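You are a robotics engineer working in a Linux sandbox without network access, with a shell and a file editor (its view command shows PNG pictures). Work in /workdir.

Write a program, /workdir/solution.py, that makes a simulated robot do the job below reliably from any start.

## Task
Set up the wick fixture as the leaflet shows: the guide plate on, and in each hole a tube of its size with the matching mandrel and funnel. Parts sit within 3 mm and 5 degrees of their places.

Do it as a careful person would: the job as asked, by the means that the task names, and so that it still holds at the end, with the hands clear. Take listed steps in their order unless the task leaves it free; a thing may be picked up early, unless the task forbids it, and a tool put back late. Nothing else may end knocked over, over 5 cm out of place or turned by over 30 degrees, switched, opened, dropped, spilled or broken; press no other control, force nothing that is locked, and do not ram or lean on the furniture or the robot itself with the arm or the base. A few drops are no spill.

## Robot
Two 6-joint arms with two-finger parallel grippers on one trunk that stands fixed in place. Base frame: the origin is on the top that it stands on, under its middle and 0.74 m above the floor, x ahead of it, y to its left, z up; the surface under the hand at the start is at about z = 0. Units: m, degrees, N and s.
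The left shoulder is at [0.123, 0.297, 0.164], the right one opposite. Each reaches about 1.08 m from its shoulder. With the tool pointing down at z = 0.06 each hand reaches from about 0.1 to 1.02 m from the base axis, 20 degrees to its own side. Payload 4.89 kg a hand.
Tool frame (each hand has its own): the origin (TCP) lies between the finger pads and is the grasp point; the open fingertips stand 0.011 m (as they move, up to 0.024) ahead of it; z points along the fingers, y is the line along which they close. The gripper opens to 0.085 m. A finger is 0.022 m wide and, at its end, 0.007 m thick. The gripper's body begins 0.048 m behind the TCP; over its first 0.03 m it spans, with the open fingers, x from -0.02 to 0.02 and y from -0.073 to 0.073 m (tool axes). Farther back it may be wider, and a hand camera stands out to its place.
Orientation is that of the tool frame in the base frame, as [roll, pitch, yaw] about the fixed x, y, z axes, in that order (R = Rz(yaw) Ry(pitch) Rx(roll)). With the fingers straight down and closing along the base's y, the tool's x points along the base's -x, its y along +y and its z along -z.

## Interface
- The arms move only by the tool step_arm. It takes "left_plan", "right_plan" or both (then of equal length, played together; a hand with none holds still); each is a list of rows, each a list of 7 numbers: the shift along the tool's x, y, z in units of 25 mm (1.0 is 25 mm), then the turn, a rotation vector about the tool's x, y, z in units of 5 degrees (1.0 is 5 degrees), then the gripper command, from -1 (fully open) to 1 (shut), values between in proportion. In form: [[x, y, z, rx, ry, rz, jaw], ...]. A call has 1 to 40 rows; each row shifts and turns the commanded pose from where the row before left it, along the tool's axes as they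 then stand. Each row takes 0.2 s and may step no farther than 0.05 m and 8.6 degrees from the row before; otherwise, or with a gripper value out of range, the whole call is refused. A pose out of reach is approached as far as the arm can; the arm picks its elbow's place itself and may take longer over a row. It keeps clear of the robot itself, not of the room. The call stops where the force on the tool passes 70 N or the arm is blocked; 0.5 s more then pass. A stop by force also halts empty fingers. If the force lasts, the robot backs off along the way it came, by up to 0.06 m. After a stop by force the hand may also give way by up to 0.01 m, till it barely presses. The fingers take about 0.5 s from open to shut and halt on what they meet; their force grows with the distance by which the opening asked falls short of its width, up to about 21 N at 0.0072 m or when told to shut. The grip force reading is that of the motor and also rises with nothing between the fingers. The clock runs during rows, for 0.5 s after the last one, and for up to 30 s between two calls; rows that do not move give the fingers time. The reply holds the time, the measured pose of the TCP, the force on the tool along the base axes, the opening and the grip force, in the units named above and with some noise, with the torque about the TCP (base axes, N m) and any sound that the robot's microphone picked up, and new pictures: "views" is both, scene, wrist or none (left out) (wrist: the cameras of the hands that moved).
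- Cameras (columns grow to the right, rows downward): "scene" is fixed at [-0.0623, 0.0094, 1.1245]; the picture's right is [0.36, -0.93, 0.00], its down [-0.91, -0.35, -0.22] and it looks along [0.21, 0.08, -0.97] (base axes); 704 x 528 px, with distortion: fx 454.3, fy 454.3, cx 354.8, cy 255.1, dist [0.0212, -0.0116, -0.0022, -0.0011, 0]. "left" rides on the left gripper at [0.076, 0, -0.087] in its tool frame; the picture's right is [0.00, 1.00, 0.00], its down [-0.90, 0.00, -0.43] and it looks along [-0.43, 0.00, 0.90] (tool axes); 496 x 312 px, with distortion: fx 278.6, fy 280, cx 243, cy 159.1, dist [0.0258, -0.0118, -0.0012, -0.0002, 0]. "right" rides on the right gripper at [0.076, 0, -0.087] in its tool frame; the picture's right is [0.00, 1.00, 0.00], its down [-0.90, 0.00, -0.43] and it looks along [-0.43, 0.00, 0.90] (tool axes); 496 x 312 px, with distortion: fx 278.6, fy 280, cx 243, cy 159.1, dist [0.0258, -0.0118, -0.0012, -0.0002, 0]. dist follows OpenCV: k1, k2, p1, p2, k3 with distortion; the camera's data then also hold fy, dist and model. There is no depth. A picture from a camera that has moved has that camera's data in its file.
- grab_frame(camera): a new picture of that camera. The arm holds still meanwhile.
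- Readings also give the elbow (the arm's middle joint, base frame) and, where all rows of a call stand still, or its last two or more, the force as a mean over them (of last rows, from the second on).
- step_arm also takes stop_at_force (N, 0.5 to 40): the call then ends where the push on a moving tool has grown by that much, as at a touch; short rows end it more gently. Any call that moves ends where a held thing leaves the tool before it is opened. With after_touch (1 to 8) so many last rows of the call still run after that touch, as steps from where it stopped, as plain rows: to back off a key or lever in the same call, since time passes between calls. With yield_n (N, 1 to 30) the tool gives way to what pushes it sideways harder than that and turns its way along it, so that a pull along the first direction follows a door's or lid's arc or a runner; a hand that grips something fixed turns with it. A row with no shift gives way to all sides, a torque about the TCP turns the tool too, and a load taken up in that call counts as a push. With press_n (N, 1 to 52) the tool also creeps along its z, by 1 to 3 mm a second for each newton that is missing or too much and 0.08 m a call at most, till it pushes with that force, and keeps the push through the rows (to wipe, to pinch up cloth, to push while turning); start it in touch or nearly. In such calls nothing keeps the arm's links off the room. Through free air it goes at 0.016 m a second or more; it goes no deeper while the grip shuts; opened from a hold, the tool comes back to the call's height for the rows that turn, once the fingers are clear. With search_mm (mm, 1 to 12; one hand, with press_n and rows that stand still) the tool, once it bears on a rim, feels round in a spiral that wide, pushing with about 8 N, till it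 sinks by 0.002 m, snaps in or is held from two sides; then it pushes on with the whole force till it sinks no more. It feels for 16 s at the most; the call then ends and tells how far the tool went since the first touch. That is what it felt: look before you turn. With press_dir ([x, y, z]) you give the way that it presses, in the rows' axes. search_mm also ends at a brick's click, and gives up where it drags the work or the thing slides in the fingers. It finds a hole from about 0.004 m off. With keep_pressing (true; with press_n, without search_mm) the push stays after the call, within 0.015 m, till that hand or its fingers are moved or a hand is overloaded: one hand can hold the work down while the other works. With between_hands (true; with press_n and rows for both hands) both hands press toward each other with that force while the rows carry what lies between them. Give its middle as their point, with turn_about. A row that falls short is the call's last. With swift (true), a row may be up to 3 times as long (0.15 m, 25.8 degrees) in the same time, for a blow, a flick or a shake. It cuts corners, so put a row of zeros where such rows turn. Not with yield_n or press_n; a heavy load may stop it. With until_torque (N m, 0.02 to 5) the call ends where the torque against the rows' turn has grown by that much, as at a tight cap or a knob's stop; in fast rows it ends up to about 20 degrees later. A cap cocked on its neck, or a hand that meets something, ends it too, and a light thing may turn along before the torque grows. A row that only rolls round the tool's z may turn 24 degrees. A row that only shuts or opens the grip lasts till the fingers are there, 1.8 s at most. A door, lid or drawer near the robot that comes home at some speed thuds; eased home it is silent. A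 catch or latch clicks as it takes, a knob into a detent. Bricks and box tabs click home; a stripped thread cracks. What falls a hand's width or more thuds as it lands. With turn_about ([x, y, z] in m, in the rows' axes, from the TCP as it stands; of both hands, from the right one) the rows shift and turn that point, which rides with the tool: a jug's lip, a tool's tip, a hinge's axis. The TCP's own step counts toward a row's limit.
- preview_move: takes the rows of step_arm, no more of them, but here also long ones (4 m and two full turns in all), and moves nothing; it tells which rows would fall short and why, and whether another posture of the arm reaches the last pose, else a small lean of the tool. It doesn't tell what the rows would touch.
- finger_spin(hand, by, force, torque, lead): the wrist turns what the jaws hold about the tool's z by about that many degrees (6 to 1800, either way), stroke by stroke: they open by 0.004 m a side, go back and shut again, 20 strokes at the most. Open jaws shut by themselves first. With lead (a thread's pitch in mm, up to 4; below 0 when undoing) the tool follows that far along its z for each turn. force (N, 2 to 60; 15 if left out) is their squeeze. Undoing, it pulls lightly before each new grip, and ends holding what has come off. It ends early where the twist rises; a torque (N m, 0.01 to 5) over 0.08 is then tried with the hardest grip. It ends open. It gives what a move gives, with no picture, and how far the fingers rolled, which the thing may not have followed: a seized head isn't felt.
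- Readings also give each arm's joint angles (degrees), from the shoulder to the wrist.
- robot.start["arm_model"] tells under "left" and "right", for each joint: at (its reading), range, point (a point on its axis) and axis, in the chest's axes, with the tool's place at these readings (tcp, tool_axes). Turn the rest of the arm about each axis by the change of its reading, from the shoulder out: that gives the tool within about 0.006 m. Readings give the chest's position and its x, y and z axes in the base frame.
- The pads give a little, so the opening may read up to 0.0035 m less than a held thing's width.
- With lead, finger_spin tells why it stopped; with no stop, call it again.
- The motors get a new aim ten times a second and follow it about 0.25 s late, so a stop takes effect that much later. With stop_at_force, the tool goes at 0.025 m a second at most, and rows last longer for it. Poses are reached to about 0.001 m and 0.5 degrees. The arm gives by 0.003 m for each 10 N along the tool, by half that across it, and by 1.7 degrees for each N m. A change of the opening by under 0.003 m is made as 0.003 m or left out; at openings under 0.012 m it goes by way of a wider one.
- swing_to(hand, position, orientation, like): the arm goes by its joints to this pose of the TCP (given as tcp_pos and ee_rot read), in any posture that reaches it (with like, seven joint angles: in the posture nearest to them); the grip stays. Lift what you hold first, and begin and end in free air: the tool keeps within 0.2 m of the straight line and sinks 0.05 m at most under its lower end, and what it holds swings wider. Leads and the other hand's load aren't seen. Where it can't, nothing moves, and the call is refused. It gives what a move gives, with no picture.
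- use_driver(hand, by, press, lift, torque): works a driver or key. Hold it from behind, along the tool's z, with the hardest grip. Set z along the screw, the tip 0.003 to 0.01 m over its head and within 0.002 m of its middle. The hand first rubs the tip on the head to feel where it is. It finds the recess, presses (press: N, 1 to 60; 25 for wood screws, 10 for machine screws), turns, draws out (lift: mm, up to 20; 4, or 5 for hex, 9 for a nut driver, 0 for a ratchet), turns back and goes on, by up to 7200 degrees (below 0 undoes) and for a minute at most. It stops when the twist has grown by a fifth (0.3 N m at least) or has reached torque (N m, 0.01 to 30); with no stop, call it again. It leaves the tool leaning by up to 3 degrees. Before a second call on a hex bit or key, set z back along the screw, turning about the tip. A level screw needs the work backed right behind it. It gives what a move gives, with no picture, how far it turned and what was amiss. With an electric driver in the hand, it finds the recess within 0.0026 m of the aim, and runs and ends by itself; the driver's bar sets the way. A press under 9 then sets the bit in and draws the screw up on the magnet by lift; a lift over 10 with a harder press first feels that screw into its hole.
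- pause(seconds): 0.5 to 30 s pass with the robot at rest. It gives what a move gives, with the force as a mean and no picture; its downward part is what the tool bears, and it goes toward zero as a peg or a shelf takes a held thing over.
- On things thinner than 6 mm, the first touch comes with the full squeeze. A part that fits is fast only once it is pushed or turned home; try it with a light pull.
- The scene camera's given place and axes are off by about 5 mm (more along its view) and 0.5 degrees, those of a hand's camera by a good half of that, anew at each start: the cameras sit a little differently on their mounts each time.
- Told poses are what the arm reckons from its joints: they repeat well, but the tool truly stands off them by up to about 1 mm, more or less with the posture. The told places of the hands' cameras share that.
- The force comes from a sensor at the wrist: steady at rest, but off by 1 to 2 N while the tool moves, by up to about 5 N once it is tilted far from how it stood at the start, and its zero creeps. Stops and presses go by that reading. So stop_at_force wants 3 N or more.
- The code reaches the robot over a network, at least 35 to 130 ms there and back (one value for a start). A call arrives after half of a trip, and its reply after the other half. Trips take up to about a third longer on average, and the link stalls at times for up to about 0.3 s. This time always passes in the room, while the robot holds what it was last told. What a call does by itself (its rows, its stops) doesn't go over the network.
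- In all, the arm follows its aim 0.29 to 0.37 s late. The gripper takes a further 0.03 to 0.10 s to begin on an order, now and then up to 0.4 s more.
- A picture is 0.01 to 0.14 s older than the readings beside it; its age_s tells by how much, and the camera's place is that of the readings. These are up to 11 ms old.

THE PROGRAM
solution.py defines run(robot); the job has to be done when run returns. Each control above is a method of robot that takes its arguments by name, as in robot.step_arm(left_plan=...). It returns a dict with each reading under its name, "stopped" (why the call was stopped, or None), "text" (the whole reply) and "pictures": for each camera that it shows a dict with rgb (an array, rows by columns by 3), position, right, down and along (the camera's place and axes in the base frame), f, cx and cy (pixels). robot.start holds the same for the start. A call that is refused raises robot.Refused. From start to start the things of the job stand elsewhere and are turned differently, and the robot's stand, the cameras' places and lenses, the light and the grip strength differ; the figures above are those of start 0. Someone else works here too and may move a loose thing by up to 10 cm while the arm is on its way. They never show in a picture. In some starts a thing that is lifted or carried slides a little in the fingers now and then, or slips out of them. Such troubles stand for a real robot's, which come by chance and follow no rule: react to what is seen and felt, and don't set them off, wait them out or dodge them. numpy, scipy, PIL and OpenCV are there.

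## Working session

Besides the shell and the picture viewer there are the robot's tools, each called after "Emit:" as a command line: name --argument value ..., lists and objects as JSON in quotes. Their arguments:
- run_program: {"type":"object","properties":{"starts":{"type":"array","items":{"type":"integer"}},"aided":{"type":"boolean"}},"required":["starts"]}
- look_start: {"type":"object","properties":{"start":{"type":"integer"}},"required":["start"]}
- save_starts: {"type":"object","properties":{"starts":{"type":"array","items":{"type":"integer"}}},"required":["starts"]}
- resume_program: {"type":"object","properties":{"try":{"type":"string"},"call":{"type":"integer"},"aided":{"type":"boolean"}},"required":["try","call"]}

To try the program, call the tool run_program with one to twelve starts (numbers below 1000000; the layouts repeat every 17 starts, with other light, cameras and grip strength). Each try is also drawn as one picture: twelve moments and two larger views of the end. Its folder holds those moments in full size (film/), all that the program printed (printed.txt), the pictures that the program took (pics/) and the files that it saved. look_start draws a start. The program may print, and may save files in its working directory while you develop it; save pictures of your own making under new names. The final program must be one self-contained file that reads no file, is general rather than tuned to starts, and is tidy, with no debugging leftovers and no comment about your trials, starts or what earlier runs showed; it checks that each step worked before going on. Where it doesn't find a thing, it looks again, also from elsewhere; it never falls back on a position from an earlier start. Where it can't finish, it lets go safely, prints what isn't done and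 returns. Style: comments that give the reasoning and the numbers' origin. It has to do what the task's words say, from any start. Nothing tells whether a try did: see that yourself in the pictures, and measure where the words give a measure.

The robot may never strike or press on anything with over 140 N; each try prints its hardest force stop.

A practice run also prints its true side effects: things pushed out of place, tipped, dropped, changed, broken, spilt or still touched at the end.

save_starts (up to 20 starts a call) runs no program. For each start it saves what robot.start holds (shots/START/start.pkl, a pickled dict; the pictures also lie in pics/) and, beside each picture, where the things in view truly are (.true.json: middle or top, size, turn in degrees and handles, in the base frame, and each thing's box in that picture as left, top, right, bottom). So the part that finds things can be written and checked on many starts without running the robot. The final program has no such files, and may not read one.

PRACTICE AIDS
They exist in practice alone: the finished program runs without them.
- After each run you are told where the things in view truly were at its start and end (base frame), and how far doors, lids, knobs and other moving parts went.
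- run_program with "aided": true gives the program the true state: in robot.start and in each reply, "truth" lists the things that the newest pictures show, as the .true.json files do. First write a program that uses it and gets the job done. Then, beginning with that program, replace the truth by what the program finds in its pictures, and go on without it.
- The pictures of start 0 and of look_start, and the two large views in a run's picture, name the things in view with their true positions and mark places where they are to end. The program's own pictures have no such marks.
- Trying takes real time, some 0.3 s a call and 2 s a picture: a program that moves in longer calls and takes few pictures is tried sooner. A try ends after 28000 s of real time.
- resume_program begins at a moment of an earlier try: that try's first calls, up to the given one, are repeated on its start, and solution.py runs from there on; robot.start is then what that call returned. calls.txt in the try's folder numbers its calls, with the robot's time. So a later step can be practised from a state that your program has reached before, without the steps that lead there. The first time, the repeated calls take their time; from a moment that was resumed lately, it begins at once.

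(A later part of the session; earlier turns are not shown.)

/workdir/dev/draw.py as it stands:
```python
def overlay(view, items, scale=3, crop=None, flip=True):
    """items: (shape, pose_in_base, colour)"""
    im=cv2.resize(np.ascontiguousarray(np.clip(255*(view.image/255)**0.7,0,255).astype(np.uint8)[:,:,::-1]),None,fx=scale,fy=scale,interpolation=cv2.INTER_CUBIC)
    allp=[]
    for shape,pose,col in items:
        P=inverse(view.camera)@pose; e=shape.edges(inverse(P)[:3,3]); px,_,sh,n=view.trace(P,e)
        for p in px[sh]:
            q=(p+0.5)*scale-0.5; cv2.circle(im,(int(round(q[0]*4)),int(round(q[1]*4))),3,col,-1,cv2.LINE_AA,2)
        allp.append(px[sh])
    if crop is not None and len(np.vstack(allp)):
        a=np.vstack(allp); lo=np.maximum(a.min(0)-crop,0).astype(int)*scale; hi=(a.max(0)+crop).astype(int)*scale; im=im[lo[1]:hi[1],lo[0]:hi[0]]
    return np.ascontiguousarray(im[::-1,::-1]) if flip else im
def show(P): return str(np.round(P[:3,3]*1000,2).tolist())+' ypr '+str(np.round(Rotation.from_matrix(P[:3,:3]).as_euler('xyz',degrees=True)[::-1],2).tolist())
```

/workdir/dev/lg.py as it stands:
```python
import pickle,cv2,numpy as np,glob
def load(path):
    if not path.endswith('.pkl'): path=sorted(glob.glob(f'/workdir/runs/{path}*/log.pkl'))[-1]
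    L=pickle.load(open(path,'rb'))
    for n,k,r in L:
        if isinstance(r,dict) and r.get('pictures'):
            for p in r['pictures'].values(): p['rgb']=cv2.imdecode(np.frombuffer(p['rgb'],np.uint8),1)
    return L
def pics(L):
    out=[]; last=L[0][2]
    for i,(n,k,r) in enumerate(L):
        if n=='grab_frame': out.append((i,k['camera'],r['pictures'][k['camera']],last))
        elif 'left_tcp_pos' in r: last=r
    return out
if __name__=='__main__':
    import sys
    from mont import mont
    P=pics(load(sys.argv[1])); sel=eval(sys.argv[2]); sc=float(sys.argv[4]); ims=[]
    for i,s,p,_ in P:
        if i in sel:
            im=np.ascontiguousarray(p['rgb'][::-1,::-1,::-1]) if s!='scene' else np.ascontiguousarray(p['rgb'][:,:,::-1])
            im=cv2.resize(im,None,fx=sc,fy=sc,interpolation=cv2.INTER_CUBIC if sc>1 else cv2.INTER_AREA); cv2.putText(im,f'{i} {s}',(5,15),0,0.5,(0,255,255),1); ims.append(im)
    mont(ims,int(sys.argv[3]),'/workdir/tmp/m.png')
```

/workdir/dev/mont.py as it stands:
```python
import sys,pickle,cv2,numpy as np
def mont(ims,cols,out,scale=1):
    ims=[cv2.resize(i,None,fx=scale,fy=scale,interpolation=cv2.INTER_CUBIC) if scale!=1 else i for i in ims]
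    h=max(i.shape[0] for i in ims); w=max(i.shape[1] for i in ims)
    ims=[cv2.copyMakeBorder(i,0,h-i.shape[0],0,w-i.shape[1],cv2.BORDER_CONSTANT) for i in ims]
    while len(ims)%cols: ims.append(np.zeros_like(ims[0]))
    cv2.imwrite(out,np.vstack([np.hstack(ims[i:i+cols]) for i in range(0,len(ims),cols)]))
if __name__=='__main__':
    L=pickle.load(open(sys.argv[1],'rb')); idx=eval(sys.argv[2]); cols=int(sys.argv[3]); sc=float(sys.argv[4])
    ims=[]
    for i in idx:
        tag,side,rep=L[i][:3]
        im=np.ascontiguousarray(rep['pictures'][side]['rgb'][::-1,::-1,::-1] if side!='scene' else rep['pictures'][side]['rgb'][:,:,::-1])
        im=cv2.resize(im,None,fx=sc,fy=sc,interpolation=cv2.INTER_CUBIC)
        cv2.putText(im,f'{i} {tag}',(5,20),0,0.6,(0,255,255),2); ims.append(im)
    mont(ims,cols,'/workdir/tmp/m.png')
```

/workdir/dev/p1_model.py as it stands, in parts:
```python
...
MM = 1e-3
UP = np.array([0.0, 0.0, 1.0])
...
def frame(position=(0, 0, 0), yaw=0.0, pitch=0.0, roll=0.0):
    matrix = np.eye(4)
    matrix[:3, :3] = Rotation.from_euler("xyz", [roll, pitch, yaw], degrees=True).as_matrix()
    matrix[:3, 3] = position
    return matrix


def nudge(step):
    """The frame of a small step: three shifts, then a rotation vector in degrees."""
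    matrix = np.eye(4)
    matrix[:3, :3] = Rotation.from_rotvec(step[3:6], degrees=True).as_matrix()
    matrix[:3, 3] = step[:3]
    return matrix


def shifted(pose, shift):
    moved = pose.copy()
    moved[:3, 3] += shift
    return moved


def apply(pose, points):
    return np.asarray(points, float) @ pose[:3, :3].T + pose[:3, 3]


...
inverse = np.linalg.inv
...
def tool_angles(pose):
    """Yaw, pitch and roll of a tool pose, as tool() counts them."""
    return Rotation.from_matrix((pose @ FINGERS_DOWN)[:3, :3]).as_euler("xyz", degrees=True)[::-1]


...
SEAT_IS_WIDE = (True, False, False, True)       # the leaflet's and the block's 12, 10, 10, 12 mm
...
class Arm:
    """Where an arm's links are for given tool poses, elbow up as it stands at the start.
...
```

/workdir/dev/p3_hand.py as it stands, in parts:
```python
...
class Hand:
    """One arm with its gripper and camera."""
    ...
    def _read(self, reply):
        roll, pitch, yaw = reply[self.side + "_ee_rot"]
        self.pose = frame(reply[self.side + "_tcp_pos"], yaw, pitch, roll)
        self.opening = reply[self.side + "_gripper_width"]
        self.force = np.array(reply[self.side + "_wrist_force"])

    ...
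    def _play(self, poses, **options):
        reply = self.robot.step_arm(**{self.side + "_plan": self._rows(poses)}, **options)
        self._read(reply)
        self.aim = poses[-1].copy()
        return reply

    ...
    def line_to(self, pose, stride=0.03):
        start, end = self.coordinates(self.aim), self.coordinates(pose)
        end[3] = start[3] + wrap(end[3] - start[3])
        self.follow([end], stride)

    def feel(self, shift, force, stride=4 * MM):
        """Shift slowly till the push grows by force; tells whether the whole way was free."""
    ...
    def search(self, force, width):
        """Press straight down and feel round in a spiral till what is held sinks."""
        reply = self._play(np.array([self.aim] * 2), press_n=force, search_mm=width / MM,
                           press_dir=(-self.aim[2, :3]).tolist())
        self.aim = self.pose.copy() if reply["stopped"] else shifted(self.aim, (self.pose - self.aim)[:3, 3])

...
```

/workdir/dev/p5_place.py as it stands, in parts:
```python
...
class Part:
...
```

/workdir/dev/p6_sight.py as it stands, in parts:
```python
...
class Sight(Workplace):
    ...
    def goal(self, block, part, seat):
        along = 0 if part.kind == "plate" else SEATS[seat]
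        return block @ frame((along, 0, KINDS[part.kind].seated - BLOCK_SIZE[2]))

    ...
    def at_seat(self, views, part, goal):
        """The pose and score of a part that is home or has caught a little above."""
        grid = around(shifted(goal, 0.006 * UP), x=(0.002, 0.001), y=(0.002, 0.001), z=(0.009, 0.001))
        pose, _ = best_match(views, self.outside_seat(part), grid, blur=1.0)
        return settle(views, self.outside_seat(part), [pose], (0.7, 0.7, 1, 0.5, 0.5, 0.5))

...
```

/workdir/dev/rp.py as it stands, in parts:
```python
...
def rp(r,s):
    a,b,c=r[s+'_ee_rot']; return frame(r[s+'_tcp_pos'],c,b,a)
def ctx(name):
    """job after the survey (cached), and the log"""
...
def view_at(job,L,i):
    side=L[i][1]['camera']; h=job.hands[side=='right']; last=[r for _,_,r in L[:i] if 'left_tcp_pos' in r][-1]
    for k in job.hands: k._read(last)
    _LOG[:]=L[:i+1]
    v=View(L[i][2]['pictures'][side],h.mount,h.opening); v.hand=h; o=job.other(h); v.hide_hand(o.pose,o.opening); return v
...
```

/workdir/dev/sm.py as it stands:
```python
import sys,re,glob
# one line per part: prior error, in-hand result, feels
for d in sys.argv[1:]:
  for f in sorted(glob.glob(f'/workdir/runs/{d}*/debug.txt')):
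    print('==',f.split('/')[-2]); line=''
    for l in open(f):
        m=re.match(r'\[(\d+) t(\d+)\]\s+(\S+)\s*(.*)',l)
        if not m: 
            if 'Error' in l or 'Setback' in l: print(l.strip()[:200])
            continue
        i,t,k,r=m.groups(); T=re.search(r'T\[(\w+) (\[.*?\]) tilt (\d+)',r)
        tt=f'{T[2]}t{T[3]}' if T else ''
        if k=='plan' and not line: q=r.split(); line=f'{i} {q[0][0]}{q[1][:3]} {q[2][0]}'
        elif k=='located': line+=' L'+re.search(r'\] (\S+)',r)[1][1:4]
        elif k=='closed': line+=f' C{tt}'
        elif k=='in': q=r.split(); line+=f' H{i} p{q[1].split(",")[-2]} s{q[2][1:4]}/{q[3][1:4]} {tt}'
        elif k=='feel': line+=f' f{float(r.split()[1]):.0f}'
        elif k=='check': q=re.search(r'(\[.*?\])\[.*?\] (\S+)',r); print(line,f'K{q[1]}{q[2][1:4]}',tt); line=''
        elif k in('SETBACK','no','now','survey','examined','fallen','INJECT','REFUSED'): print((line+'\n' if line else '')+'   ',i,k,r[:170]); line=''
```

```bash
cd /workdir && grep -n "in hand\|check\|examined" runs/018_start57/debug.txt | sed -n 11,22p | cut -c1-150; cd dev; python lg.py 018_start57 "[226,227,228,232,233,234,264,265,270,271,273,274]" 3 1.0
```

```text
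85:[228 t288]   in hand [-1.2,-0.1,-3.8][0.0,1.8,0.1] 0.4785 0.4799 opening 0.0068 2 T[thin [-0.9,0.4,3.5] tilt 1 yaw -90.0]
89:[234 t299] check narrow mandrel [1.0,0.2,4.9][-0.0,0.1,-0.2] 0.6459 T[thin [-0.7,0.1,4.9] tilt 0 yaw -90.0]
91:[247 t323] check narrow mandrel [0.9,-0.8,0.1][0.0,-0.1,-0.1] 0.3662 T[thin [0.3,-0.2,0.0] tilt 0 yaw -90.0]
92:[247 t323] examined narrow mandrel [291.4,-52.1,20.5][90.1,-0.1,-0.1] 0.1261 0.3662 3 T[thin [0.3,-0.2,0.0] tilt 0 yaw -90.0]
100:[265 t343]   in hand [1.0,0.1,-0.9][0.1,1.8,0.3] 0.5196 0.4932 opening 0.0068 2 T[thin [-1.4,-0.0,0.7] tilt 0 yaw -90.0]
103:[271 t346]   in hand [-7.0,-0.3,-8.8][0.0,-19.5,0.0] 0.4449 0.5193 opening 0.0068 2 T[thin [24.5,-0.6,11.5] tilt 2 yaw -90.0]
104:[274 t350]   in hand [-1.1,-0.4,-0.6][0.0,-1.5,-0.0] 0.584 0.5524 opening 0.0068 3 T[thin [0.8,-0.6,1.8] tilt 2 yaw -90.0]
107:[280 t354]   in hand [1.5,0.4,0.3][-0.0,1.8,-0.1] 0.5092 0.4324 opening 0.0068 2 T[thin [-2.8,0.4,1.5] tilt 1 yaw -90.0]
110:[286 t357]   in hand [-7.8,-0.2,-7.8][-0.0,-20.7,-0.2] 0.4657 0.5774 opening 0.0068 2 T[thin [25.3,0.4,10.5] tilt 2 yaw -90.0]
111:[289 t360]   in hand [-1.5,-0.3,-0.6][0.0,-1.7,0.1] 0.5749 0.5713 opening 0.0068 3 T[thin [0.5,-0.1,1.5] tilt 2 yaw -90.0]
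116:[310 t397] examined narrow mandrel [351.8,-333.0,4.9][89.8,0.3,-0.2] 0.3555 0.6026 3 T[thin [3.6,0.3,-0.6] tilt 2 yaw -90.0]
126:[333 t428] examined narrow mandrel [350.8,-332.7,5.0][90.1,0.0,-0.0] 0.002393 0.5699 3 T[thin [2.8,-2.7,0.5] tilt 4 yaw -89.0]
```

View /workdir/tmp/m.png

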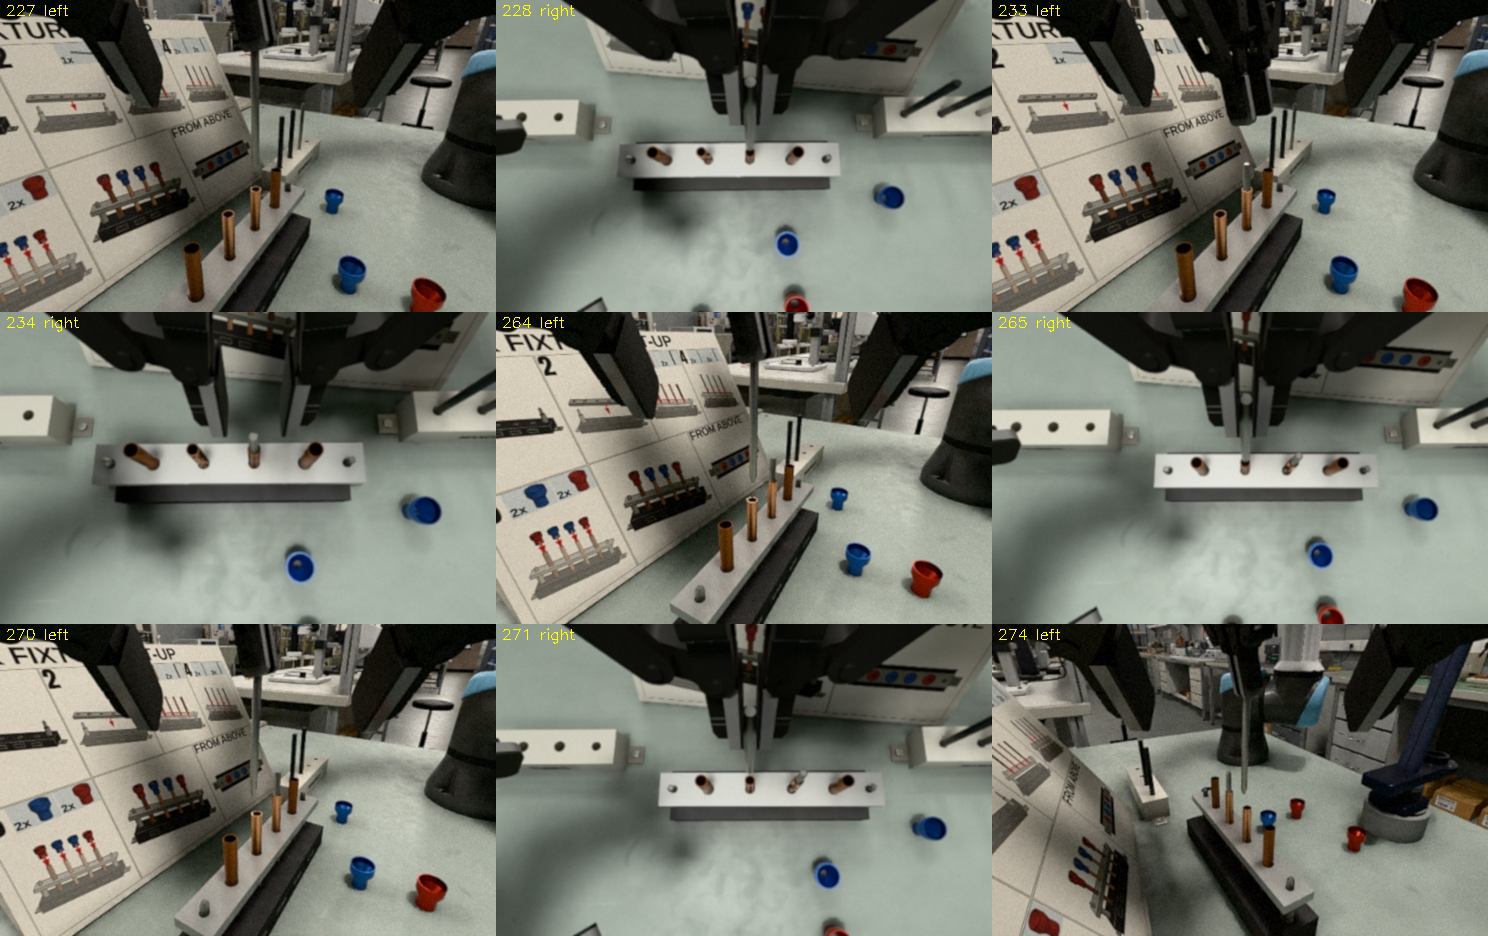

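```bash
cd /workdir && python dev/sm.py 017 018 | grep "tub " | grep -o " f[-0-9].* K" | sed 's/ K//' | awk '{s=""; for(i=1;i<=NF;i++){v=substr($i,2)+0; s=s (v>45?"P":(v>15?"m":(v>6?"B":".")))}; print s}' | sort | uniq -c | sort -rn; cd dev; python - <<'EOF'
import lg
L=lg.load('018_start56')
for i in range(141,160):
    n,k,r=L[i]
    if n=='step_arm':
        print(i,{a:b for a,b in k.items() if 'plan' not in a and a!='press_dir'},len(k.get('left_plan',[])),r['left_tcp_pos'],r['left_ee_rot'],r['left_wrist_force'],r['left_wrist_torque'],r['stopped'])
print(L[146][2]['text'])
for i in (163,164):
    print([ (t['name'],t['centre'],t['tilt'],t['yaw']) for t in L[i][2]['truth'] if 'plate' in t['name'] or 'tube' in t['name']])
EOF
```

```text
     20 PB.
     14 P.
     14 B.
     10 .
      2 PBB.
      1 PmB..
142 {} 2 [0.3388, -0.1467, 0.1872] [-179.8, -0.3, -135.2] [-0.4, -0.1, 0.5] [0.03, -0.05, 0.02] None
143 {'stop_at_force': 5.0} 20 [0.339, -0.1471, 0.166] [-179.7, -0.3, -135.2] [-0.5, -0.5, 0.8] [-0.01, -0.15, 0.02] stopped in row 8 (left hand): the force on the tool changed by as much as was asked; the commanded pose now lies on the row's line, as far along as the tool got
144 {'press_n': 6.0, 'search_mm': 3.0} 2 [0.3405, -0.1479, 0.1237] [179.2, 0.3, -135.2] [-0.6, -0.6, 1.3] [0.0, -0.11, 0.01] stopped in row 2 (left hand): it sank and bears again, or is held from two sides; the commanded pose is now the measured one
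145 {'stop_at_force': 5.0} 4 [0.3406, -0.148, 0.1237] [179.3, 0.3, -135.2] [-0.4, -0.4, 1.2] [-0.02, -0.11, 0.02] stopped in row 2 (left hand): the force on the tool changed by as much as was asked; the commanded pose now lies on the row's line, as far along as the tool got
146 {'press_n': 6.0, 'search_mm': 3.0} 2 [0.3403, -0.1477, 0.1232] [179.4, -0.8, -134.2] [-1.3, -1.8, 7.0] [-0.17, -0.01, 0.01] None
147 {'stop_at_force': 5.0} 4 [0.3404, -0.1474, 0.1232] [179.5, -0.9, -134.2] [-1.2, -1.9, 0.6] [-0.16, -0.06, 0.01] stopped in row 3 (left hand): the force on the tool changed by as much as was asked; the commanded pose now lies on the row's line, as far along as the tool got
148 {'press_n': 6.0, 'search_mm': 3.0} 2 [0.3407, -0.1485, 0.1226] [178.4, 0.3, -133.5] [3.9, -3.2, 5.8] [-0.17, -0.43, 0.01] None
149 {'stop_at_force': 5.0} 4 [0.3405, -0.1488, 0.1226] [178.5, 0.4, -133.5] [2.0, -2.2, -0.2] [-0.16, -0.39, 0.0] stopped in row 3 (left hand): the force on the tool changed by as much as was asked; the commanded pose now lies on the row's line, as far along as the tool got
150 {'press_n': 6.0, 'search_mm': 3.0} 2 [0.3422, -0.1487, 0.1219] [177.4, -0.7, -133.5] [3.0, -6.7, 7.8] [-0.44, -0.41, 0.02] None
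151 {'stop_at_force': 5.0} 4 [0.3423, -0.1488, 0.1219] [177.4, -0.7, -133.5] [1.7, -4.4, 0.6] [-0.28, -0.21, 0.02] stopped in row 3 (left hand): the force on the tool changed by as much as was asked; the commanded pose now lies on the row's line, as far along as the tool got
152 {'press_n': 6.0, 'search_mm': 3.0} 2 [0.3419, -0.1501, 0.1212] [177.2, 0.2, -133.1] [1.0, -2.5, 8.9] [-0.12, -0.27, 0.02] None
153 {'stop_at_force': 5.0} 4 [0.3422, -0.1503, 0.1212] [177.2, 0.2, -133.1] [1.7, -1.4, 1.2] [-0.06, -0.37, 0.01] stopped in row 3 (left hand): the force on the tool changed by as much as was asked; the commanded pose now lies on the row's line, as far along as the tool got
154 {'press_n': 6.0, 'search_mm': 3.0} 2 [0.3422, -0.1489, 0.1211] [177.5, -0.5, -133.0] [-0.8, -0.6, 1.3] [0.0, -0.14, 0.01] stopped in row 2 (left hand): it sank and bears again, or is held from two sides; the commanded pose is now the measured one
155 {'stop_at_force': 5.0} 4 [0.3422, -0.1492, 0.1211] [177.5, -0.5, -133.1] [-0.8, -1.3, 0.6] [-0.01, -0.22, 0.01] stopped in row 3 (left hand): the force on the tool changed by as much as was asked; the commanded pose now lies on the row's line, as far along as the tool got
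156 {'press_n': 6.0, 'search_mm': 3.0} 2 [0.3412, -0.1501, 0.1207] [177.7, -0.8, -130.8] [2.9, 11.2, 4.2] [0.08, -0.39, 0.02] None
157 {'stop_at_force': 15.0} 17 [0.3398, -0.1476, 0.1513] [176.9, -1.0, -130.7] [-0.8, 2.7, -1.7] [-0.02, -0.12, 0.03] stopped in row 12 (left hand): the force on the tool changed by as much as was asked; the commanded pose now lies on the row's line, as far along as the tool got
159 {} 16 [0.339, -0.1452, 0.1974] [-179.3, -0.9, 137.1] [-0.9, 0.1, 0.0] [0.0, -0.15, 0.01] None
time_s: 211.5
left_tcp_pos: [0.3403, -0.1477, 0.1232]
left_ee_rot: [179.4, -0.8, -134.2]
left_wrist_force: [-1.3, -1.8, 7.0]
left_mean force: [-0.59, -0.23, 5.39]
left_wrist_torque: [-0.17, -0.01, 0.01]
left_gripper_width: 0.0122
left_finger_force: 36.9
left_joint angles: [51.1, 24.3, 0.0, 93.9, 117.6, 89.2, 96.9]
left_elbow: [0.164, 0.279, 0.551]
right_tcp_pos: [0.4143, -0.2317, 0.1983]
right_ee_rot: [-179.8, 39.9, -50.1]
right_wrist_force: [0.5, -2.1, 0.5]
right_mean force: [0.48, -2.08, 0.19]
right_wrist_torque: [0.23, 0.03, -0.06]
right_gripper_width: 0.0851
right_finger_force: 0.2
right_joint angles: [-8.4, -1.1, 0.0, 113.9, 81.0, 64.6, -145.6]
right_elbow: [0.053, -0.4117, 0.5888]
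left joints allow a turn about the tool's z of: [270.0, -70.0]
the left tool went since the first touch: [-0.0001, 0.0006, -0.0006]
chest position: [0.0, -0.0001, 0.164]
chest axes: [[1.0, 0.0, 0.0001], [0.0, 1.0, 0.0], [-0.0001, 0.0, 1.0]]
[('guide plate', [0.349, -0.078, 0.067], 11, -106.0), ('wide copper tube', [0.4, 0.222, 0.06], 0, -90.0), ('narrow copper tube', [0.4, 0.267, 0.06], 0, -90.0), ('narrow copper tube', [0.342, -0.1, 0.064], 6, -151.0), ('wide copper tube', [0.339, -0.147, 0.149], 2, -177.0)]
[('guide plate', [0.349, -0.078, 0.067], 11, -106.0), ('wide copper tube', [0.4, 0.222, 0.06], 0, -90.0), ('narrow copper tube', [0.4, 0.267, 0.06], 0, -90.0), ('narrow copper tube', [0.342, -0.1, 0.064], 6, -151.0), ('wide copper tube', [0.339, -0.147, 0.149], 2, -177.0)]
```

```bash
cd /workdir/dev; python lg.py 018_start56 "[140,141,163,164]" 2 1.3; cat /workdir/runs/018_start56/calls.txt | sed -n 140,150p
```

```text
140 181.1 s grab_frame
141 181.2 s grab_frame
142 182.8 s step_arm
143 185.0 s step_arm
144 193.2 s step_arm
145 194.2 s step_arm
146 211.5 s step_arm
147 212.6 s step_arm
148 229.8 s step_arm
149 230.9 s step_arm
150 248.2 s step_arm
```

View /workdir/tmp/m.png

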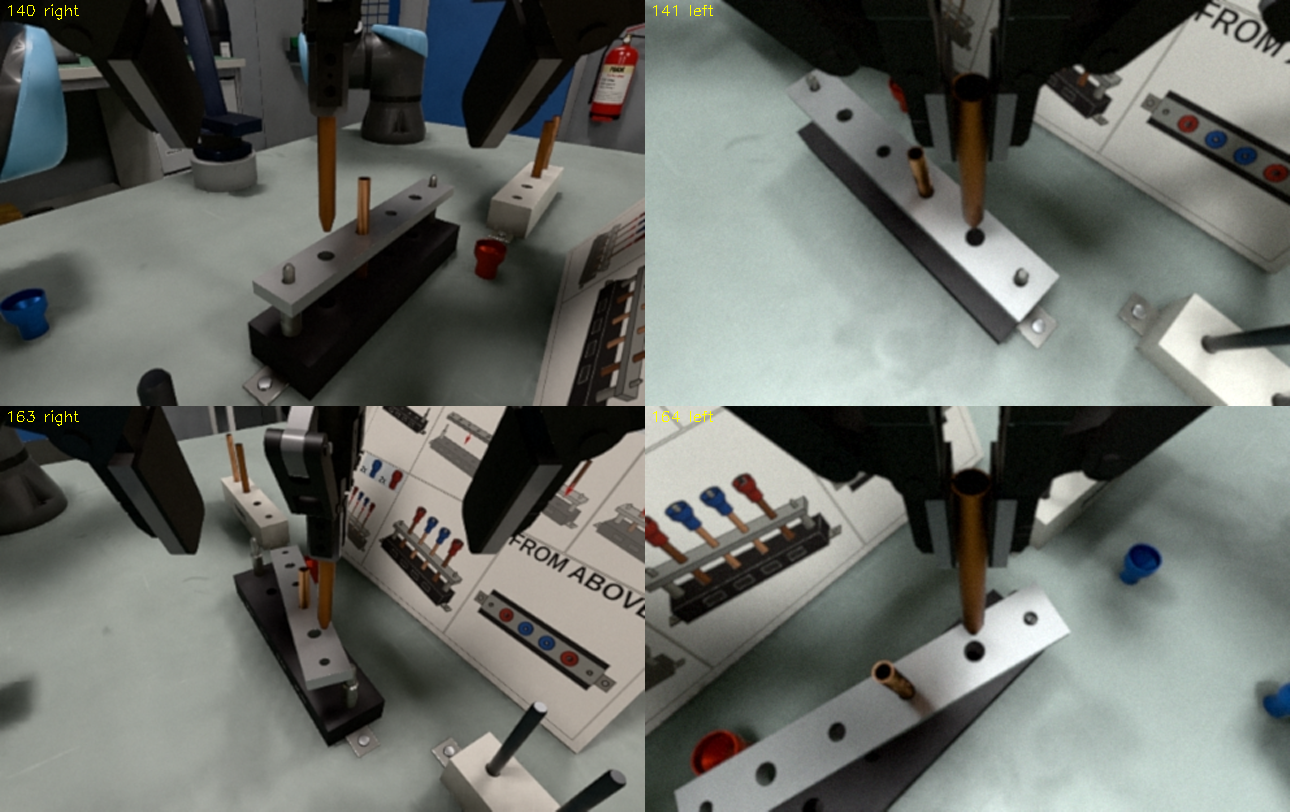

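```bash
cd /workdir && cat > dev/ex7.py <<'EOF'

def run(robot):
    hand = Hand.__new__(Hand); hand.robot, hand.side = robot, "left"; hand.arm = Arm((0.06, 0.42)); hand._read(robot.start)
    hand.aim = hand.pose.copy(); hand.asked_opening = 0.0
    nominal = frame((0, 0, 0), -135.2, -0.3, -179.7)
    pivot = np.array([0.340, -0.1475, 0.067])
    arm = apply(inverse(hand.pose), pivot)
    z0 = hand.pose[2, 3]
    upright = shifted(nominal, pivot - apply(nominal, arm))
    hits = []
    for k in range(40):
        a, r = np.radians(137.5 * k), np.degrees(0.3 * np.sqrt(k) / 37)
        pose = frame(pivot) @ nudge(np.r_[0, 0, 1.5 * MM, r * np.cos(a), r * np.sin(a), 0]) @ frame(-pivot) @ upright
        hand.line_to(pose)
        f0 = hand.force
        free = hand.feel(-5.5 * MM * UP, 4.0, 2 * MM)
        print(k, np.round([r * np.cos(a), r * np.sin(a)], 1), free, round((hand.pose[2, 3] - z0) * 1000, 1), f0, hand.force, np.round(tool_angles(hand.pose), 1))
        if free: hand.feel(5.5 * MM * UP, 6.0)
EOF
cat dev/p1_model.py dev/p2_vision.py dev/p3_hand.py dev/ex7.py > solution.py
```

```text
(no output)
```

Emit:
resume_program --try "018_start56" --call 145 --aided true

```text
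start 56: the program ran to its end; ended at 290 s after 81 calls; force stops 0; side effects: wick tube3 is still touched; picture: runs/019_start56/film.png
truly, at the start (base frame, m): guide plate middle [0.49, 0.275, 0.005], turned 67.0 degrees; wide copper tube middle [0.4, 0.222, 0.06], turned -90.0 degrees; thick mandrel middle [0.4, -0.293, 0.068], turned -90.0 degrees; wide funnel middle [0.515, -0.442, 0.016], turned 10.0 degrees; narrow copper tube middle [0.4, 0.267, 0.06], turned -90.0 degrees; thin mandrel middle [0.4, -0.384, 0.068], turned -90.0 degrees; narrow copper tube middle [0.4, 0.132, 0.06], turned -90.0 degrees; thin mandrel middle [0.401, -0.429, 0.068], turned -90.0 degrees; narrow funnel middle [0.303, -0.309, 0.016], turned 162.0 degrees; wide copper tube middle [0.4, 0.177, 0.06], turned -90.0 degrees; thick mandrel middle [0.4, -0.338, 0.068], turned -90.0 degrees; wide funnel middle [0.41, 0.014, 0.016], turned 40.0 degrees; wick leaflet middle [0.576, -0.099, 0.133], turned -86.0 degrees; starter kit leaflet middle [0.901, -0.6, 0.133], turned 90.0 degrees
truly, at the end (base frame, m): guide plate middle [0.34, -0.08, 0.067], turned -90.0 degrees; wide copper tube middle [0.4, 0.222, 0.06], turned -90.0 degrees; thick mandrel middle [0.4, -0.293, 0.068], turned -90.0 degrees; wide funnel middle [0.515, -0.442, 0.016], turned 10.0 degrees; narrow copper tube middle [0.4, 0.267, 0.06], turned -90.0 degrees; thin mandrel middle [0.4, -0.384, 0.068], turned -90.0 degrees; narrow funnel middle [0.16, -0.295, 0.016], turned -72.0 degrees; narrow copper tube middle [0.34, -0.102, 0.063], turned -135.0 degrees; thin mandrel middle [0.401, -0.429, 0.068], turned -90.0 degrees; narrow funnel middle [0.303, -0.309, 0.016], turned 162.0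 degrees; wide copper tube middle [0.34, -0.148, 0.073], turned -90.0 degrees; thick mandrel middle [0.4, -0.338, 0.068], turned -90.0 degrees; wide funnel middle [0.41, 0.014, 0.016], turned 40.0 degrees; wick leaflet middle [0.576, -0.099, 0.133], turned -86.0 degrees
 False -0.1 [-0.1 -0.3 -0.1] [-0.7 -0.1  0.8] [44.8  0.2 -1.6]
8 [1.2 0.4] False -0.1 [-0.6 -0.5  0.4] [-0.5 -0.7  0.8] [44.8 -0.4  1. ]
9 [-1.3  0.5] False -0.3 [ 0.1 -0.2 -0.2] [-0.4  0.1  0.8] [44.8  1.6 -0.5]
10 [ 0.6 -1.3] False -0.3 [-0.9  0.2 -0.2] [-0.7 -0.1  0.5] [44.8 -1.  -1.1]
11 [0.5 1.5] False -0.3 [ 0.1 -0.2 -0.3] [-0.2 -0.7  0.3] [44.8  0.9  0.9]
12 [-1.4 -0.8] False -0.2 [-0.6  0.1  0.1] [-0.8  0.5  0.9] [44.8  0.8 -1.8]
13 [ 1.6 -0.4] False -0.3 [-0.7 -1.   0.3] [-0.4 -0.9  0.8] [44.8 -1.   0.8]
14 [-1.   1.4] False -0.4 [ 0.7 -0.4  0.1] [ 0.1 -0.8  0.5] [44.7  1.7  0.1]
15 [-0.2 -1.8] False -0.4 [-0.9 -0.7 -1.1] [-0.8 -0.6 -0.2] [44.7 -0.7 -1.4]
16 [1.4 1.2] False -0.2 [-1.3  0.1 -0.1] [-0.5 -0.9  0.8] [44.7  0.2  1.7]
17 [-1.9  0.1] False -0.4 [-0.7  0.1  0.6] [-0.5 -0.1  0.3] [44.7  1.7 -1.3]
18 [ 1.4 -1.4] False -0.4 [-0.6  0.1  0.7] [-0.6 -0.8  0.5] [44.8 -1.4 -0.5]
19 [-0.1  2. ] False -0.5 [ 0.1  0.  -0.6] [-0.4 -0.2  0.5] [44.8  1.5  1. ]
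20 [-1.3 -1.6] False -0.6 [-2.2  0.2 -0.1] [-0.7 -0.2  0.5] [44.8  0.1 -2.2]
21 [2.1 0.3] False -0.6 [-0.6 -0.2  0. ] [-0.5 -0.9  0.6] [44.8 -0.8  1. ]
22 [-1.8  1.2] False -0.6 [-0.4  0.5 -0.5] [-0.5 -1.  -0.5] [44.7  2.1 -0.7]
23 [ 0.5 -2.2] False -0.7 [-1.3  0.   0.3] [-0.5 -0.3  0.7] [44.9 -1.3 -1.5]
24 [1.1 2. ] False -0.7 [-1.4 -0.1 -0.1] [-1.  -0.8  0.7] [44.9  0.5  1.6]
25 [-2.2 -0.7] False 1.0 [-0.6 -0.4  0. ] [-0.5 -0.7 -0.1] [44.8  1.1 -2. ]
26 [ 2.1 -1. ] False -0.5 [-0.7  0.   0.3] [-0.4 -0.4  0.7] [44.8 -1.9  0.6]
27 [-0.9  2.2] False 0.8 [-0.2 -0.4  0. ] [-0.7 -0.4 -0.2] [44.8  2.4  0.6]
28 [-0.8 -2.3] False -0.7 [-1.3 -0.2  0.6] [-0.3 -0.2  0.5] [44.8 -0.5 -2.4]
29 [2.2 1.2] False -0.5 [0.4 0.2 1. ] [-0.2 -0.5  1.4] [44.8 -0.3  1.9]
30 [-2.5  0.7] False 0.0 [-1.3  0.9  0.7] [-1.4 -1.2  0. ] [45.1  2.4 -1.2]
31 [ 1.4 -2.2] False -0.6 [-2.1  0.6  0.2] [-1.9  0.7  0.6] [44.6 -1.9 -1. ]
32 [0.5 2.6] False 0.9 [-0.8 -0.2  0.1] [-1.1 -0.1  0.2] [45.1  1.5  1.6]
33 [-2.1 -1.6] False 0.5 [-0.6  0.4  0.5] [-0.8 -0.5  0.4] [45.   0.6 -2.7]
34 [ 2.7 -0.2] False -0.4 [-1.1 -0.4  0.2] [-0.7 -0.1  0.7] [44.5 -1.7  1.2]
35 [-1.9  2. ] False -0.8 [-0.3  0.4 -0.3] [ 0.  -1.1 -0.7] [44.6  2.9 -0.2]
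36 [ 0.  -2.8] False -0.2 [-1.9 -0.1  0.2] [-0.6 -0.4  0.1] [44.7 -1.3 -2.1]
37 [1.9 2.1] False -0.5 [-0.3 -0.1  0.2] [-1.1  0.   0.7] [45.2  0.   2.3]
38 [-2.9 -0.2] False 0.3 [-0.8  0.8 -0.3] [-0.3 -1.1 -1.9] [44.6  2.3 -2.1]
39 [ 2.3 -1.8] False -0.5 [-2.2 -0.9  0.4] [-1.9 -0.2  1. ] [44.8 -2.5  0.1]
```

```bash
cd /workdir && head -9 runs/019_start56/printed.txt; python - <<'EOF'
import re,glob
from collections import Counter
C={}
for f in sorted(glob.glob('/workdir/runs/01[4-8]*/debug.txt')):
    if '018_start56' in f: continue
    s=''
    for l in open(f):
        m=re.match(r'\[(\d+) t(\d+)\]\s+(\S+)\s*(.*)',l)
        if not m: continue
        k,r=m[3],m[4]
        if k=='gripped': s=''
        if k=='feel':
            v=float(r.split()[1]); s+='P' if v>45 else 'm' if v>15 else 'B' if v>6 else '.'
        if k=='check' and 'tube' in r:
            T=re.search(r'T\[(\w+) .* yaw (\S+)\]',r)
            if T: C.setdefault((T[1],int(round(float(T[2])/15)*15)%90),Counter())[s]+=1
for k in sorted(C): print(k,dict(C[k]))
EOF
cat > dev/ex7.py <<'EOF'

def run(robot):
    hand = Hand.__new__(Hand); hand.robot, hand.side = robot, "left"; hand.arm = Arm((0.06, 0.42)); hand._read(robot.start)
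    hand.aim = hand.pose.copy(); hand.asked_opening = 0.0
    nominal = frame((0, 0, 0), -135.2, -0.3, -179.7)
    pivot = np.array([0.340, -0.1475, 0.067])
    arm = apply(inverse(hand.pose), pivot)
    z0 = hand.pose[2, 3]
    upright = shifted(nominal, pivot - apply(nominal, arm))
    hand.line_to(shifted(upright, 1.0 * MM * UP)); hand.feel(-3 * MM * UP, 4.0)
    def tilt(k):
        r = 0.25 * np.sqrt(k); a = 2 * np.pi * r / 0.7
        return frame(pivot) @ nudge(np.r_[0, 0, 0, r * np.cos(a), r * np.sin(a), 0]) @ frame(-pivot) @ upright
    for first in range(0, 160, 8):
        hand.aim = tilt(first)
        poses = np.array([tilt(k) for k in range(first + 1, first + 9)])
        reply = hand._play(poses, press_n=5.0, press_dir=(0, 0, 1))
        print(first, round((hand.pose[2, 3] - z0) * 1000, 1), np.round((hand.pose - poses[-1])[:2, 3] * 1000, 1), hand.force, np.round(tool_angles(hand.pose) - tool_angles(poses[-1]), 1), reply["stopped"])
        if hand.pose[2, 3] - z0 < -0.004: break
EOF
cat dev/p1_model.py dev/p2_vision.py dev/p3_hand.py dev/ex7.py > solution.py
```

```text
0 [0. 0.] False 0.2 [-0.4 -0.2  0.4] [-0.2  0.   1.2] [44.8  0.3 -0.2]
1 [-0.3  0.3] False -0.2 [-0.4  0.4  0.5] [-0.2  0.5  0.8] [44.8  0.8 -0.4]
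2 [ 0.1 -0.7] False 0.1 [-0.8  0.4  0.3] [-0.5 -0.1  0.7] [44.8 -0.1 -0.6]
3 [0.5 0.6] False 0.0 [-0.4  0.   0.1] [-0.6 -0.2  0.7] [44.8  0.4  0.3]
4 [-0.9 -0.2] False -0.2 [-0.7  0.5 -0.2] [-0.5  0.   0.5] [44.8  0.8 -1. ]
5 [ 0.9 -0.6] False 0.0 [-1.6  0.1  0.4] [-1.2 -0.2  1.2] [44.8 -1.  -0.1]
6 [-0.3  1.1] False -0.3 [-0.6  0.2  0.3] [-0.4  0.1  1.1] [44.8  1.   0.2]
7 [-0.6 -1.1] False -0.1 [-0.1 -0.3 -0.1] [-0.7 -0.1  0.8] [44.8  0.2 -1.6]
8 [1.2 0.4] False -0.1 [-0.6 -0.5  0.4] [-0.5 -0.7  0.8] [44.8 -0.4  1. ]
('narrow', 30) {'PB.': 1, '.': 1}
('narrow', 45) {'PB.': 19, 'B.': 11, '.': 11, 'P.': 6}
('narrow', 60) {'B.': 1, 'PBB.': 1}
('narrow', 75) {'PmB..': 1}
('wide', 0) {'PB.': 20, 'PBB.': 2, 'P.': 3, 'B.': 1}
('wide', 30) {'B.': 1}
('wide', 45) {'.': 4, 'PB.': 10, 'B.': 5, 'P.': 6}
('wide', 75) {'B.': 1}
```

Emit:
resume_program --try "018_start56" --call 145 --aided true

```text
start 56: the program ran to its end; ended at 208 s after 7 calls; force stops 0; side effects: wick tube3 is still touched; picture: runs/020_start56/film.png
truly, at the start (base frame, m): guide plate middle [0.49, 0.275, 0.005], turned 67.0 degrees; wide copper tube middle [0.4, 0.222, 0.06], turned -90.0 degrees; thick mandrel middle [0.4, -0.293, 0.068], turned -90.0 degrees; wide funnel middle [0.515, -0.442, 0.016], turned 10.0 degrees; narrow copper tube middle [0.4, 0.267, 0.06], turned -90.0 degrees; thin mandrel middle [0.4, -0.384, 0.068], turned -90.0 degrees; narrow copper tube middle [0.4, 0.132, 0.06], turned -90.0 degrees; thin mandrel middle [0.401, -0.429, 0.068], turned -90.0 degrees; narrow funnel middle [0.303, -0.309, 0.016], turned 162.0 degrees; wide copper tube middle [0.4, 0.177, 0.06], turned -90.0 degrees; thick mandrel middle [0.4, -0.338, 0.068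], turned -90.0 degrees; wide funnel middle [0.41, 0.014, 0.016], turned 40.0 degrees; wick leaflet middle [0.576, -0.099, 0.133], turned -86.0 degrees; starter kit leaflet middle [0.901, -0.6, 0.133], turned 90.0 degrees
truly, at the end (base frame, m): guide plate middle [0.34, -0.08, 0.067], turned -90.0 degrees; wide copper tube middle [0.4, 0.222, 0.06], turned -90.0 degrees; thick mandrel middle [0.4, -0.293, 0.068], turned -90.0 degrees; wide funnel middle [0.515, -0.442, 0.016], turned 10.0 degrees; narrow copper tube middle [0.4, 0.267, 0.06], turned -90.0 degrees; thin mandrel middle [0.4, -0.384, 0.068], turned -90.0 degrees; narrow funnel middle [0.16, -0.295, 0.016], turned -72.0 degrees; narrow copper tube middle [0.34, -0.102, 0.063], turned -135.0 degrees; thin mandrel middle [0.401, -0.429, 0.068], turned -90.0 degrees; narrow funnel middle [0.303, -0.309, 0.016], turned 162.0 degrees; wide copper tube middle [0.341, -0.147, 0.065], turned -90.0 degrees; thick mandrel middle [0.4, -0.338, 0.068], turned -90.0 degrees; wide funnel middle [0.41, 0.014, 0.016], turned 40.0 degrees; wick leaflet middle [0.576, -0.099, 0.133], turned -86.0 degrees
0 0.0 [ 0.  -0.1] [0.1 0.  4.5] [-0.   0.1  0.2] None
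8 0.0 [ 0.  -0.1] [0.1 1.1 5.3] [-0.1 -0.2  0.4] None
16 0.1 [-0.  -0.1] [-1.3 -0.6  5.7] [-0.2  0.2  0.1] None
24 0.1 [ 0.4 -0.3] [-1.5  0.1  6.7] [ 0.  -0.  -0.1] None
32 -7.6 [-0.3 -0.2] [-0.9  0.1  1.2] [-0.1 -0.3 -0.1] None
```

```bash
cd /workdir/dev; python - <<'EOF'
import lg
L=lg.load('018_start48')
for i in (70,71,73,74,75,76,144,145,146,535,536,537):
    n,k,r=L[i]
    if n=='preview_move': print(i,n,[len(v) for v in k.values()],r['text'][:420])
    elif n=='step_arm': print(i,n,r['left_tcp_pos'],r['left_ee_rot'],r['left_joint angles'],r['right_tcp_pos'],r['right_ee_rot'],r['right_joint angles'])
EOF
sed -n 10,16p ../runs/018_start48/debug.txt | cut -c1-200; grep -c "no way" ../runs/01[4-8]*/debug.txt | grep -v ":0"
```

```text
70 preview_move [16] every row is in reach
71 step_arm [0.2234, 0.4661, 0.0711] [-179.9, -55.0, -121.8] [-61.7, 0.4, 0.0, 138.9, 84.4, 92.8, -2.0] [0.4399, -0.4997, 0.3605] [-179.9, 0.2, 180.0] [-32.1, -17.5, 0.0, 102.7, 85.4, 90.0, -32.1]
74 preview_move [3] left hand would fall short: row 2 (row 2: the arm would meet the robot's body; short by 0.003 m and 0.0 degrees; no clear posture reaches the last pose from here; it does with the tool turned by [-6.0, 11.0, -9.0] degrees about the base axes)
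75 preview_move [3] left hand would fall short: row 2 (row 2: the arm would meet the robot's body; short by 0.003 m and 0.0 degrees; no clear posture reaches the last pose from here; it does with the tool turned by [-6.0, 11.0, -9.0] degrees about the base axes)
76 preview_move [3] left hand would fall short: row 2 (row 2: the arm would meet the robot's body; short by 0.003 m and 0.0 degrees; no clear posture reaches the last pose from here; it does with the tool turned by [-6.0, 11.0, -9.0] degrees about the base axes)
145 preview_move [17] left hand would fall short: row 9 (row 9: the arm would meet the robot's body; short by 0.003 m and 5.0 degrees; another posture of the arm reaches the last pose)
146 preview_move [26] every row is in reach
536 preview_move [33] right hand would fall short: row 14, 15, 16 (row 14: the arm would meet the robot's body; short by 0.0 m and 6.0 degrees; another posture of the arm reaches the last pose)
537 preview_move [37] every row is in reach
[69 t68] funnel False [0.187,-0.232] 0.3995
[69 t68] plan guide plate left 10.93 [0.2022,0.4319,0.0246] [58.0,55.0,-0.0]
[73 t77]   located guide plate [198.1,422.2,10.0][57.6,0.0,-0.0] 0.825 T[guide [0.1,0.2,0.0] tilt 0 yaw -122.0]
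[73 t77] plan guide plate left 10.45 [0.2033,0.4304,0.0246] [57.5914,55.0,0.0]
[74 t77]    no way left 0 False
[75 t77]    no way left 0.025 False
[76 t77]    no way left 0.05 False
../runs/018_start48/debug.txt:5
```

```bash
cd /workdir/dev; cat > t10.py <<'EOF'
# scores of a seated mandrel against those at a tube that is still empty
exec(open('/workdir/dev/rp.py').read())
import re,sys
QUIET[0]=True
pos=[];neg=[]
for name in sys.argv[1:]:
    job,L=ctx(name); QUIET[0]=True
    for l in open(f'/workdir/runs/{name}/debug.txt'):
        m=re.match(r'\[(\d+) t\d+\] check \w+ mandrel',l)
        if not m: continue
        i=int(m[1])
        if L[i-1][0]!='grab_frame': continue
        views=[view_at(job,L,j) for j in (i-1,i)]
        T=L[i][2]['truth']+L[i-1][2]['truth']
        hand=views[1].hand
        for seat in range(4):
            part=Part('mandrel',SEAT_IS_WIDE[seat],np.eye(4)); goal=job.goal(hand.block,part,seat)
            there=any('mandrel' in t['name'] and np.linalg.norm(np.array(t['centre'][:2])-goal[:2,3])<0.005 for t in T)
            mine=np.linalg.norm((hand.pose-goal)[:2,3])<0.03
            if there and not mine: continue
            pose,score=job.at_seat(views,part,goal)
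            (pos if there else neg).append(score)
print('present',np.round(np.percentile(pos,[0,5,25,50,100]),2),len(pos)); print('empty',np.round(np.percentile(neg,[0,50,75,95,100]),2),len(neg))
EOF
time python t10.py 018_start47 018_start49 018_start50 018_start51 018_start52 018_start53 018_start57 018_start58 017_start43 017_start46
```

```text
present [0.32 0.37 0.43 0.47 0.62] 41
empty [0.01 0.07 0.09 0.11 0.17] 62
real	1m35.676s
user	1m32.995s
sys	0m1.940s
```

```bash
cd /workdir; grep -v "feel\|STOPPED\|error\|seat \|in hand" runs/018_start56/debug.txt | tail -32 | cut -c1-330
```

```text
[1290 t3763] plan narrow tube left 3.661 [0.5192,0.2479,0.0274] [-26.3077,25.0,0.0]
[1294 t3768]   located narrow tube [432.2,291.0,3.8][-23.4,88.7,2.9] 0.929 T[narrow [-0.5,0.6,0.0] tilt 90 yaw -117.0]
[1294 t3768] plan narrow tube left 3.661 [0.5187,0.2482,0.0274] [-26.3414,25.0,0.0]
[1297 t3770]   located narrow tube [432.0,291.2,3.8][-23.3,88.7,2.9] 0.871 T[narrow [-0.7,0.9,0.0] tilt 90 yaw -117.0]
[1297 t3770]   located narrow tube [432.2,291.0,3.9][-23.3,88.7,2.9] 0.8774 T[narrow [-0.4,0.7,0.1] tilt 90 yaw -117.0]
[1300 t3775] gripped 0.0099 [2.4,-0.1,0.2] [-0.0622,0.447,-0.0002]
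[1301 t3775]   closed T[narrow [-0.3,0.0,0.1] tilt 90 yaw -116.0]
[1360 t4018] SETBACK narrow tube the narrow tube does not go home T[narrow [-16.9,7.8,-0.9] tilt 90 yaw -116.0]
[1371 t4036] examined narrow tube [448.1,277.5,14.2][157.6,84.3,179.2] 95.66 0.4515 3 T[narrow [-0.0,-1.6,3.8] tilt 90 yaw -116.0]
[1371 t4036] plan narrow tube left 3.718 [0.5392,0.2414,0.027] [-21.6221,35.0,0.0]
[1375 t4041]   located narrow tube [453.2,280.9,14.2][153.5,84.3,179.2] 0.8194 T[narrow [3.6,-1.8,3.8] tilt 90 yaw -116.0]
[1375 t4041] plan narrow tube left 3.758 [0.5416,0.2385,0.027] [-25.6291,35.0,-0.0]
[1378 t4043]   located narrow tube [453.0,281.3,14.2][153.4,84.3,179.2] 0.8387 T[narrow [3.3,-1.6,3.8] tilt 90 yaw -116.0]
[1378 t4043]   located narrow tube [453.1,281.1,14.2][153.4,84.3,179.2] 0.8355 T[narrow [3.4,-1.7,3.8] tilt 90 yaw -116.0]
[1381 t4048] gripped 0.0099 [2.8,-1.1,0.7] [0.411,0.0654,-0.469]
[1382 t4048]   closed T[narrow [3.5,-1.6,3.8] tilt 90 yaw -115.0]
[1460 t4317] SETBACK narrow tube the narrow tube does not go home T[narrow [-12.9,6.3,3.1] tilt 90 yaw -115.0]
[1471 t4333] examined narrow tube [465.7,275.5,4.7][-25.3,89.3,-0.1] 89.27 0.5996 3 T[narrow [0.4,1.1,0.4] tilt 90 yaw -115.0]
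[1471 t4333] plan narrow tube left 3.648 [0.553,0.2344,0.0274] [-25.2128,25.0,0.0]
[1475 t4336]   located narrow tube [465.6,275.0,4.7][-25.3,89.3,-0.1] 0.9484 T[narrow [0.4,0.6,0.4] tilt 90 yaw -115.0]
[1475 t4336] plan narrow tube left 3.648 [0.5529,0.2339,0.0274] [-25.2152,25.0,-0.0]
[1478 t4338]   located narrow tube [465.6,274.9,4.7][-25.4,89.3,-0.1] 0.8903 T[narrow [0.3,0.4,0.4] tilt 90 yaw -115.0]
[1478 t4338]   located narrow tube [465.6,274.9,4.7][-25.3,89.3,-0.1] 0.9355 T[narrow [0.3,0.5,0.4] tilt 90 yaw -115.0]
[1481 t4344] gripped 0.0099 [2.3,-0.3,0.0] [0.5274,-0.1559,0.1998]
[1482 t4344]   closed T[narrow [-0.6,0.6,0.4] tilt 90 yaw -115.0]
[1485 t4347] SETBACK narrow tube stopped in row 5 (left hand): the held thing left the tool; the commanded pose is now the measured one T[narrow [-54.7,24.5,0.4] tilt 90 yaw -118.0]
[1496 t4363] examined narrow tube [501.3,263.0,8.2][162.8,89.2,-169.9] 90.78 0.3925 3 T[narrow [-19.9,10.7,2.5] tilt 90 yaw -118.0]
[1496 t4363] plan narrow tube left 3.665 [0.587,0.2187,0.0274] [-27.2935,25.0,0.0]
[1500 t4367]   located narrow tube [511.9,257.7,8.2][162.4,89.2,-169.9] 0.6065 T[narrow [-9.4,5.2,2.5] tilt 90 yaw -118.0]
[1500 t4367] plan narrow tube left 3.668 [0.5973,0.2129,0.0274] [-27.6504,25.0,-0.0]
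[1503 t4369]   located narrow tube [521.9,251.9,8.2][162.6,89.2,-169.9] 0.8774 T[narrow [0.7,-0.4,2.5] tilt 90 yaw -118.0]
[1503 t4369] SETBACK narrow tube the narrow tube has moved T[narrow [0.7,-0.4,2.5] tilt 90 yaw -118.0]
```

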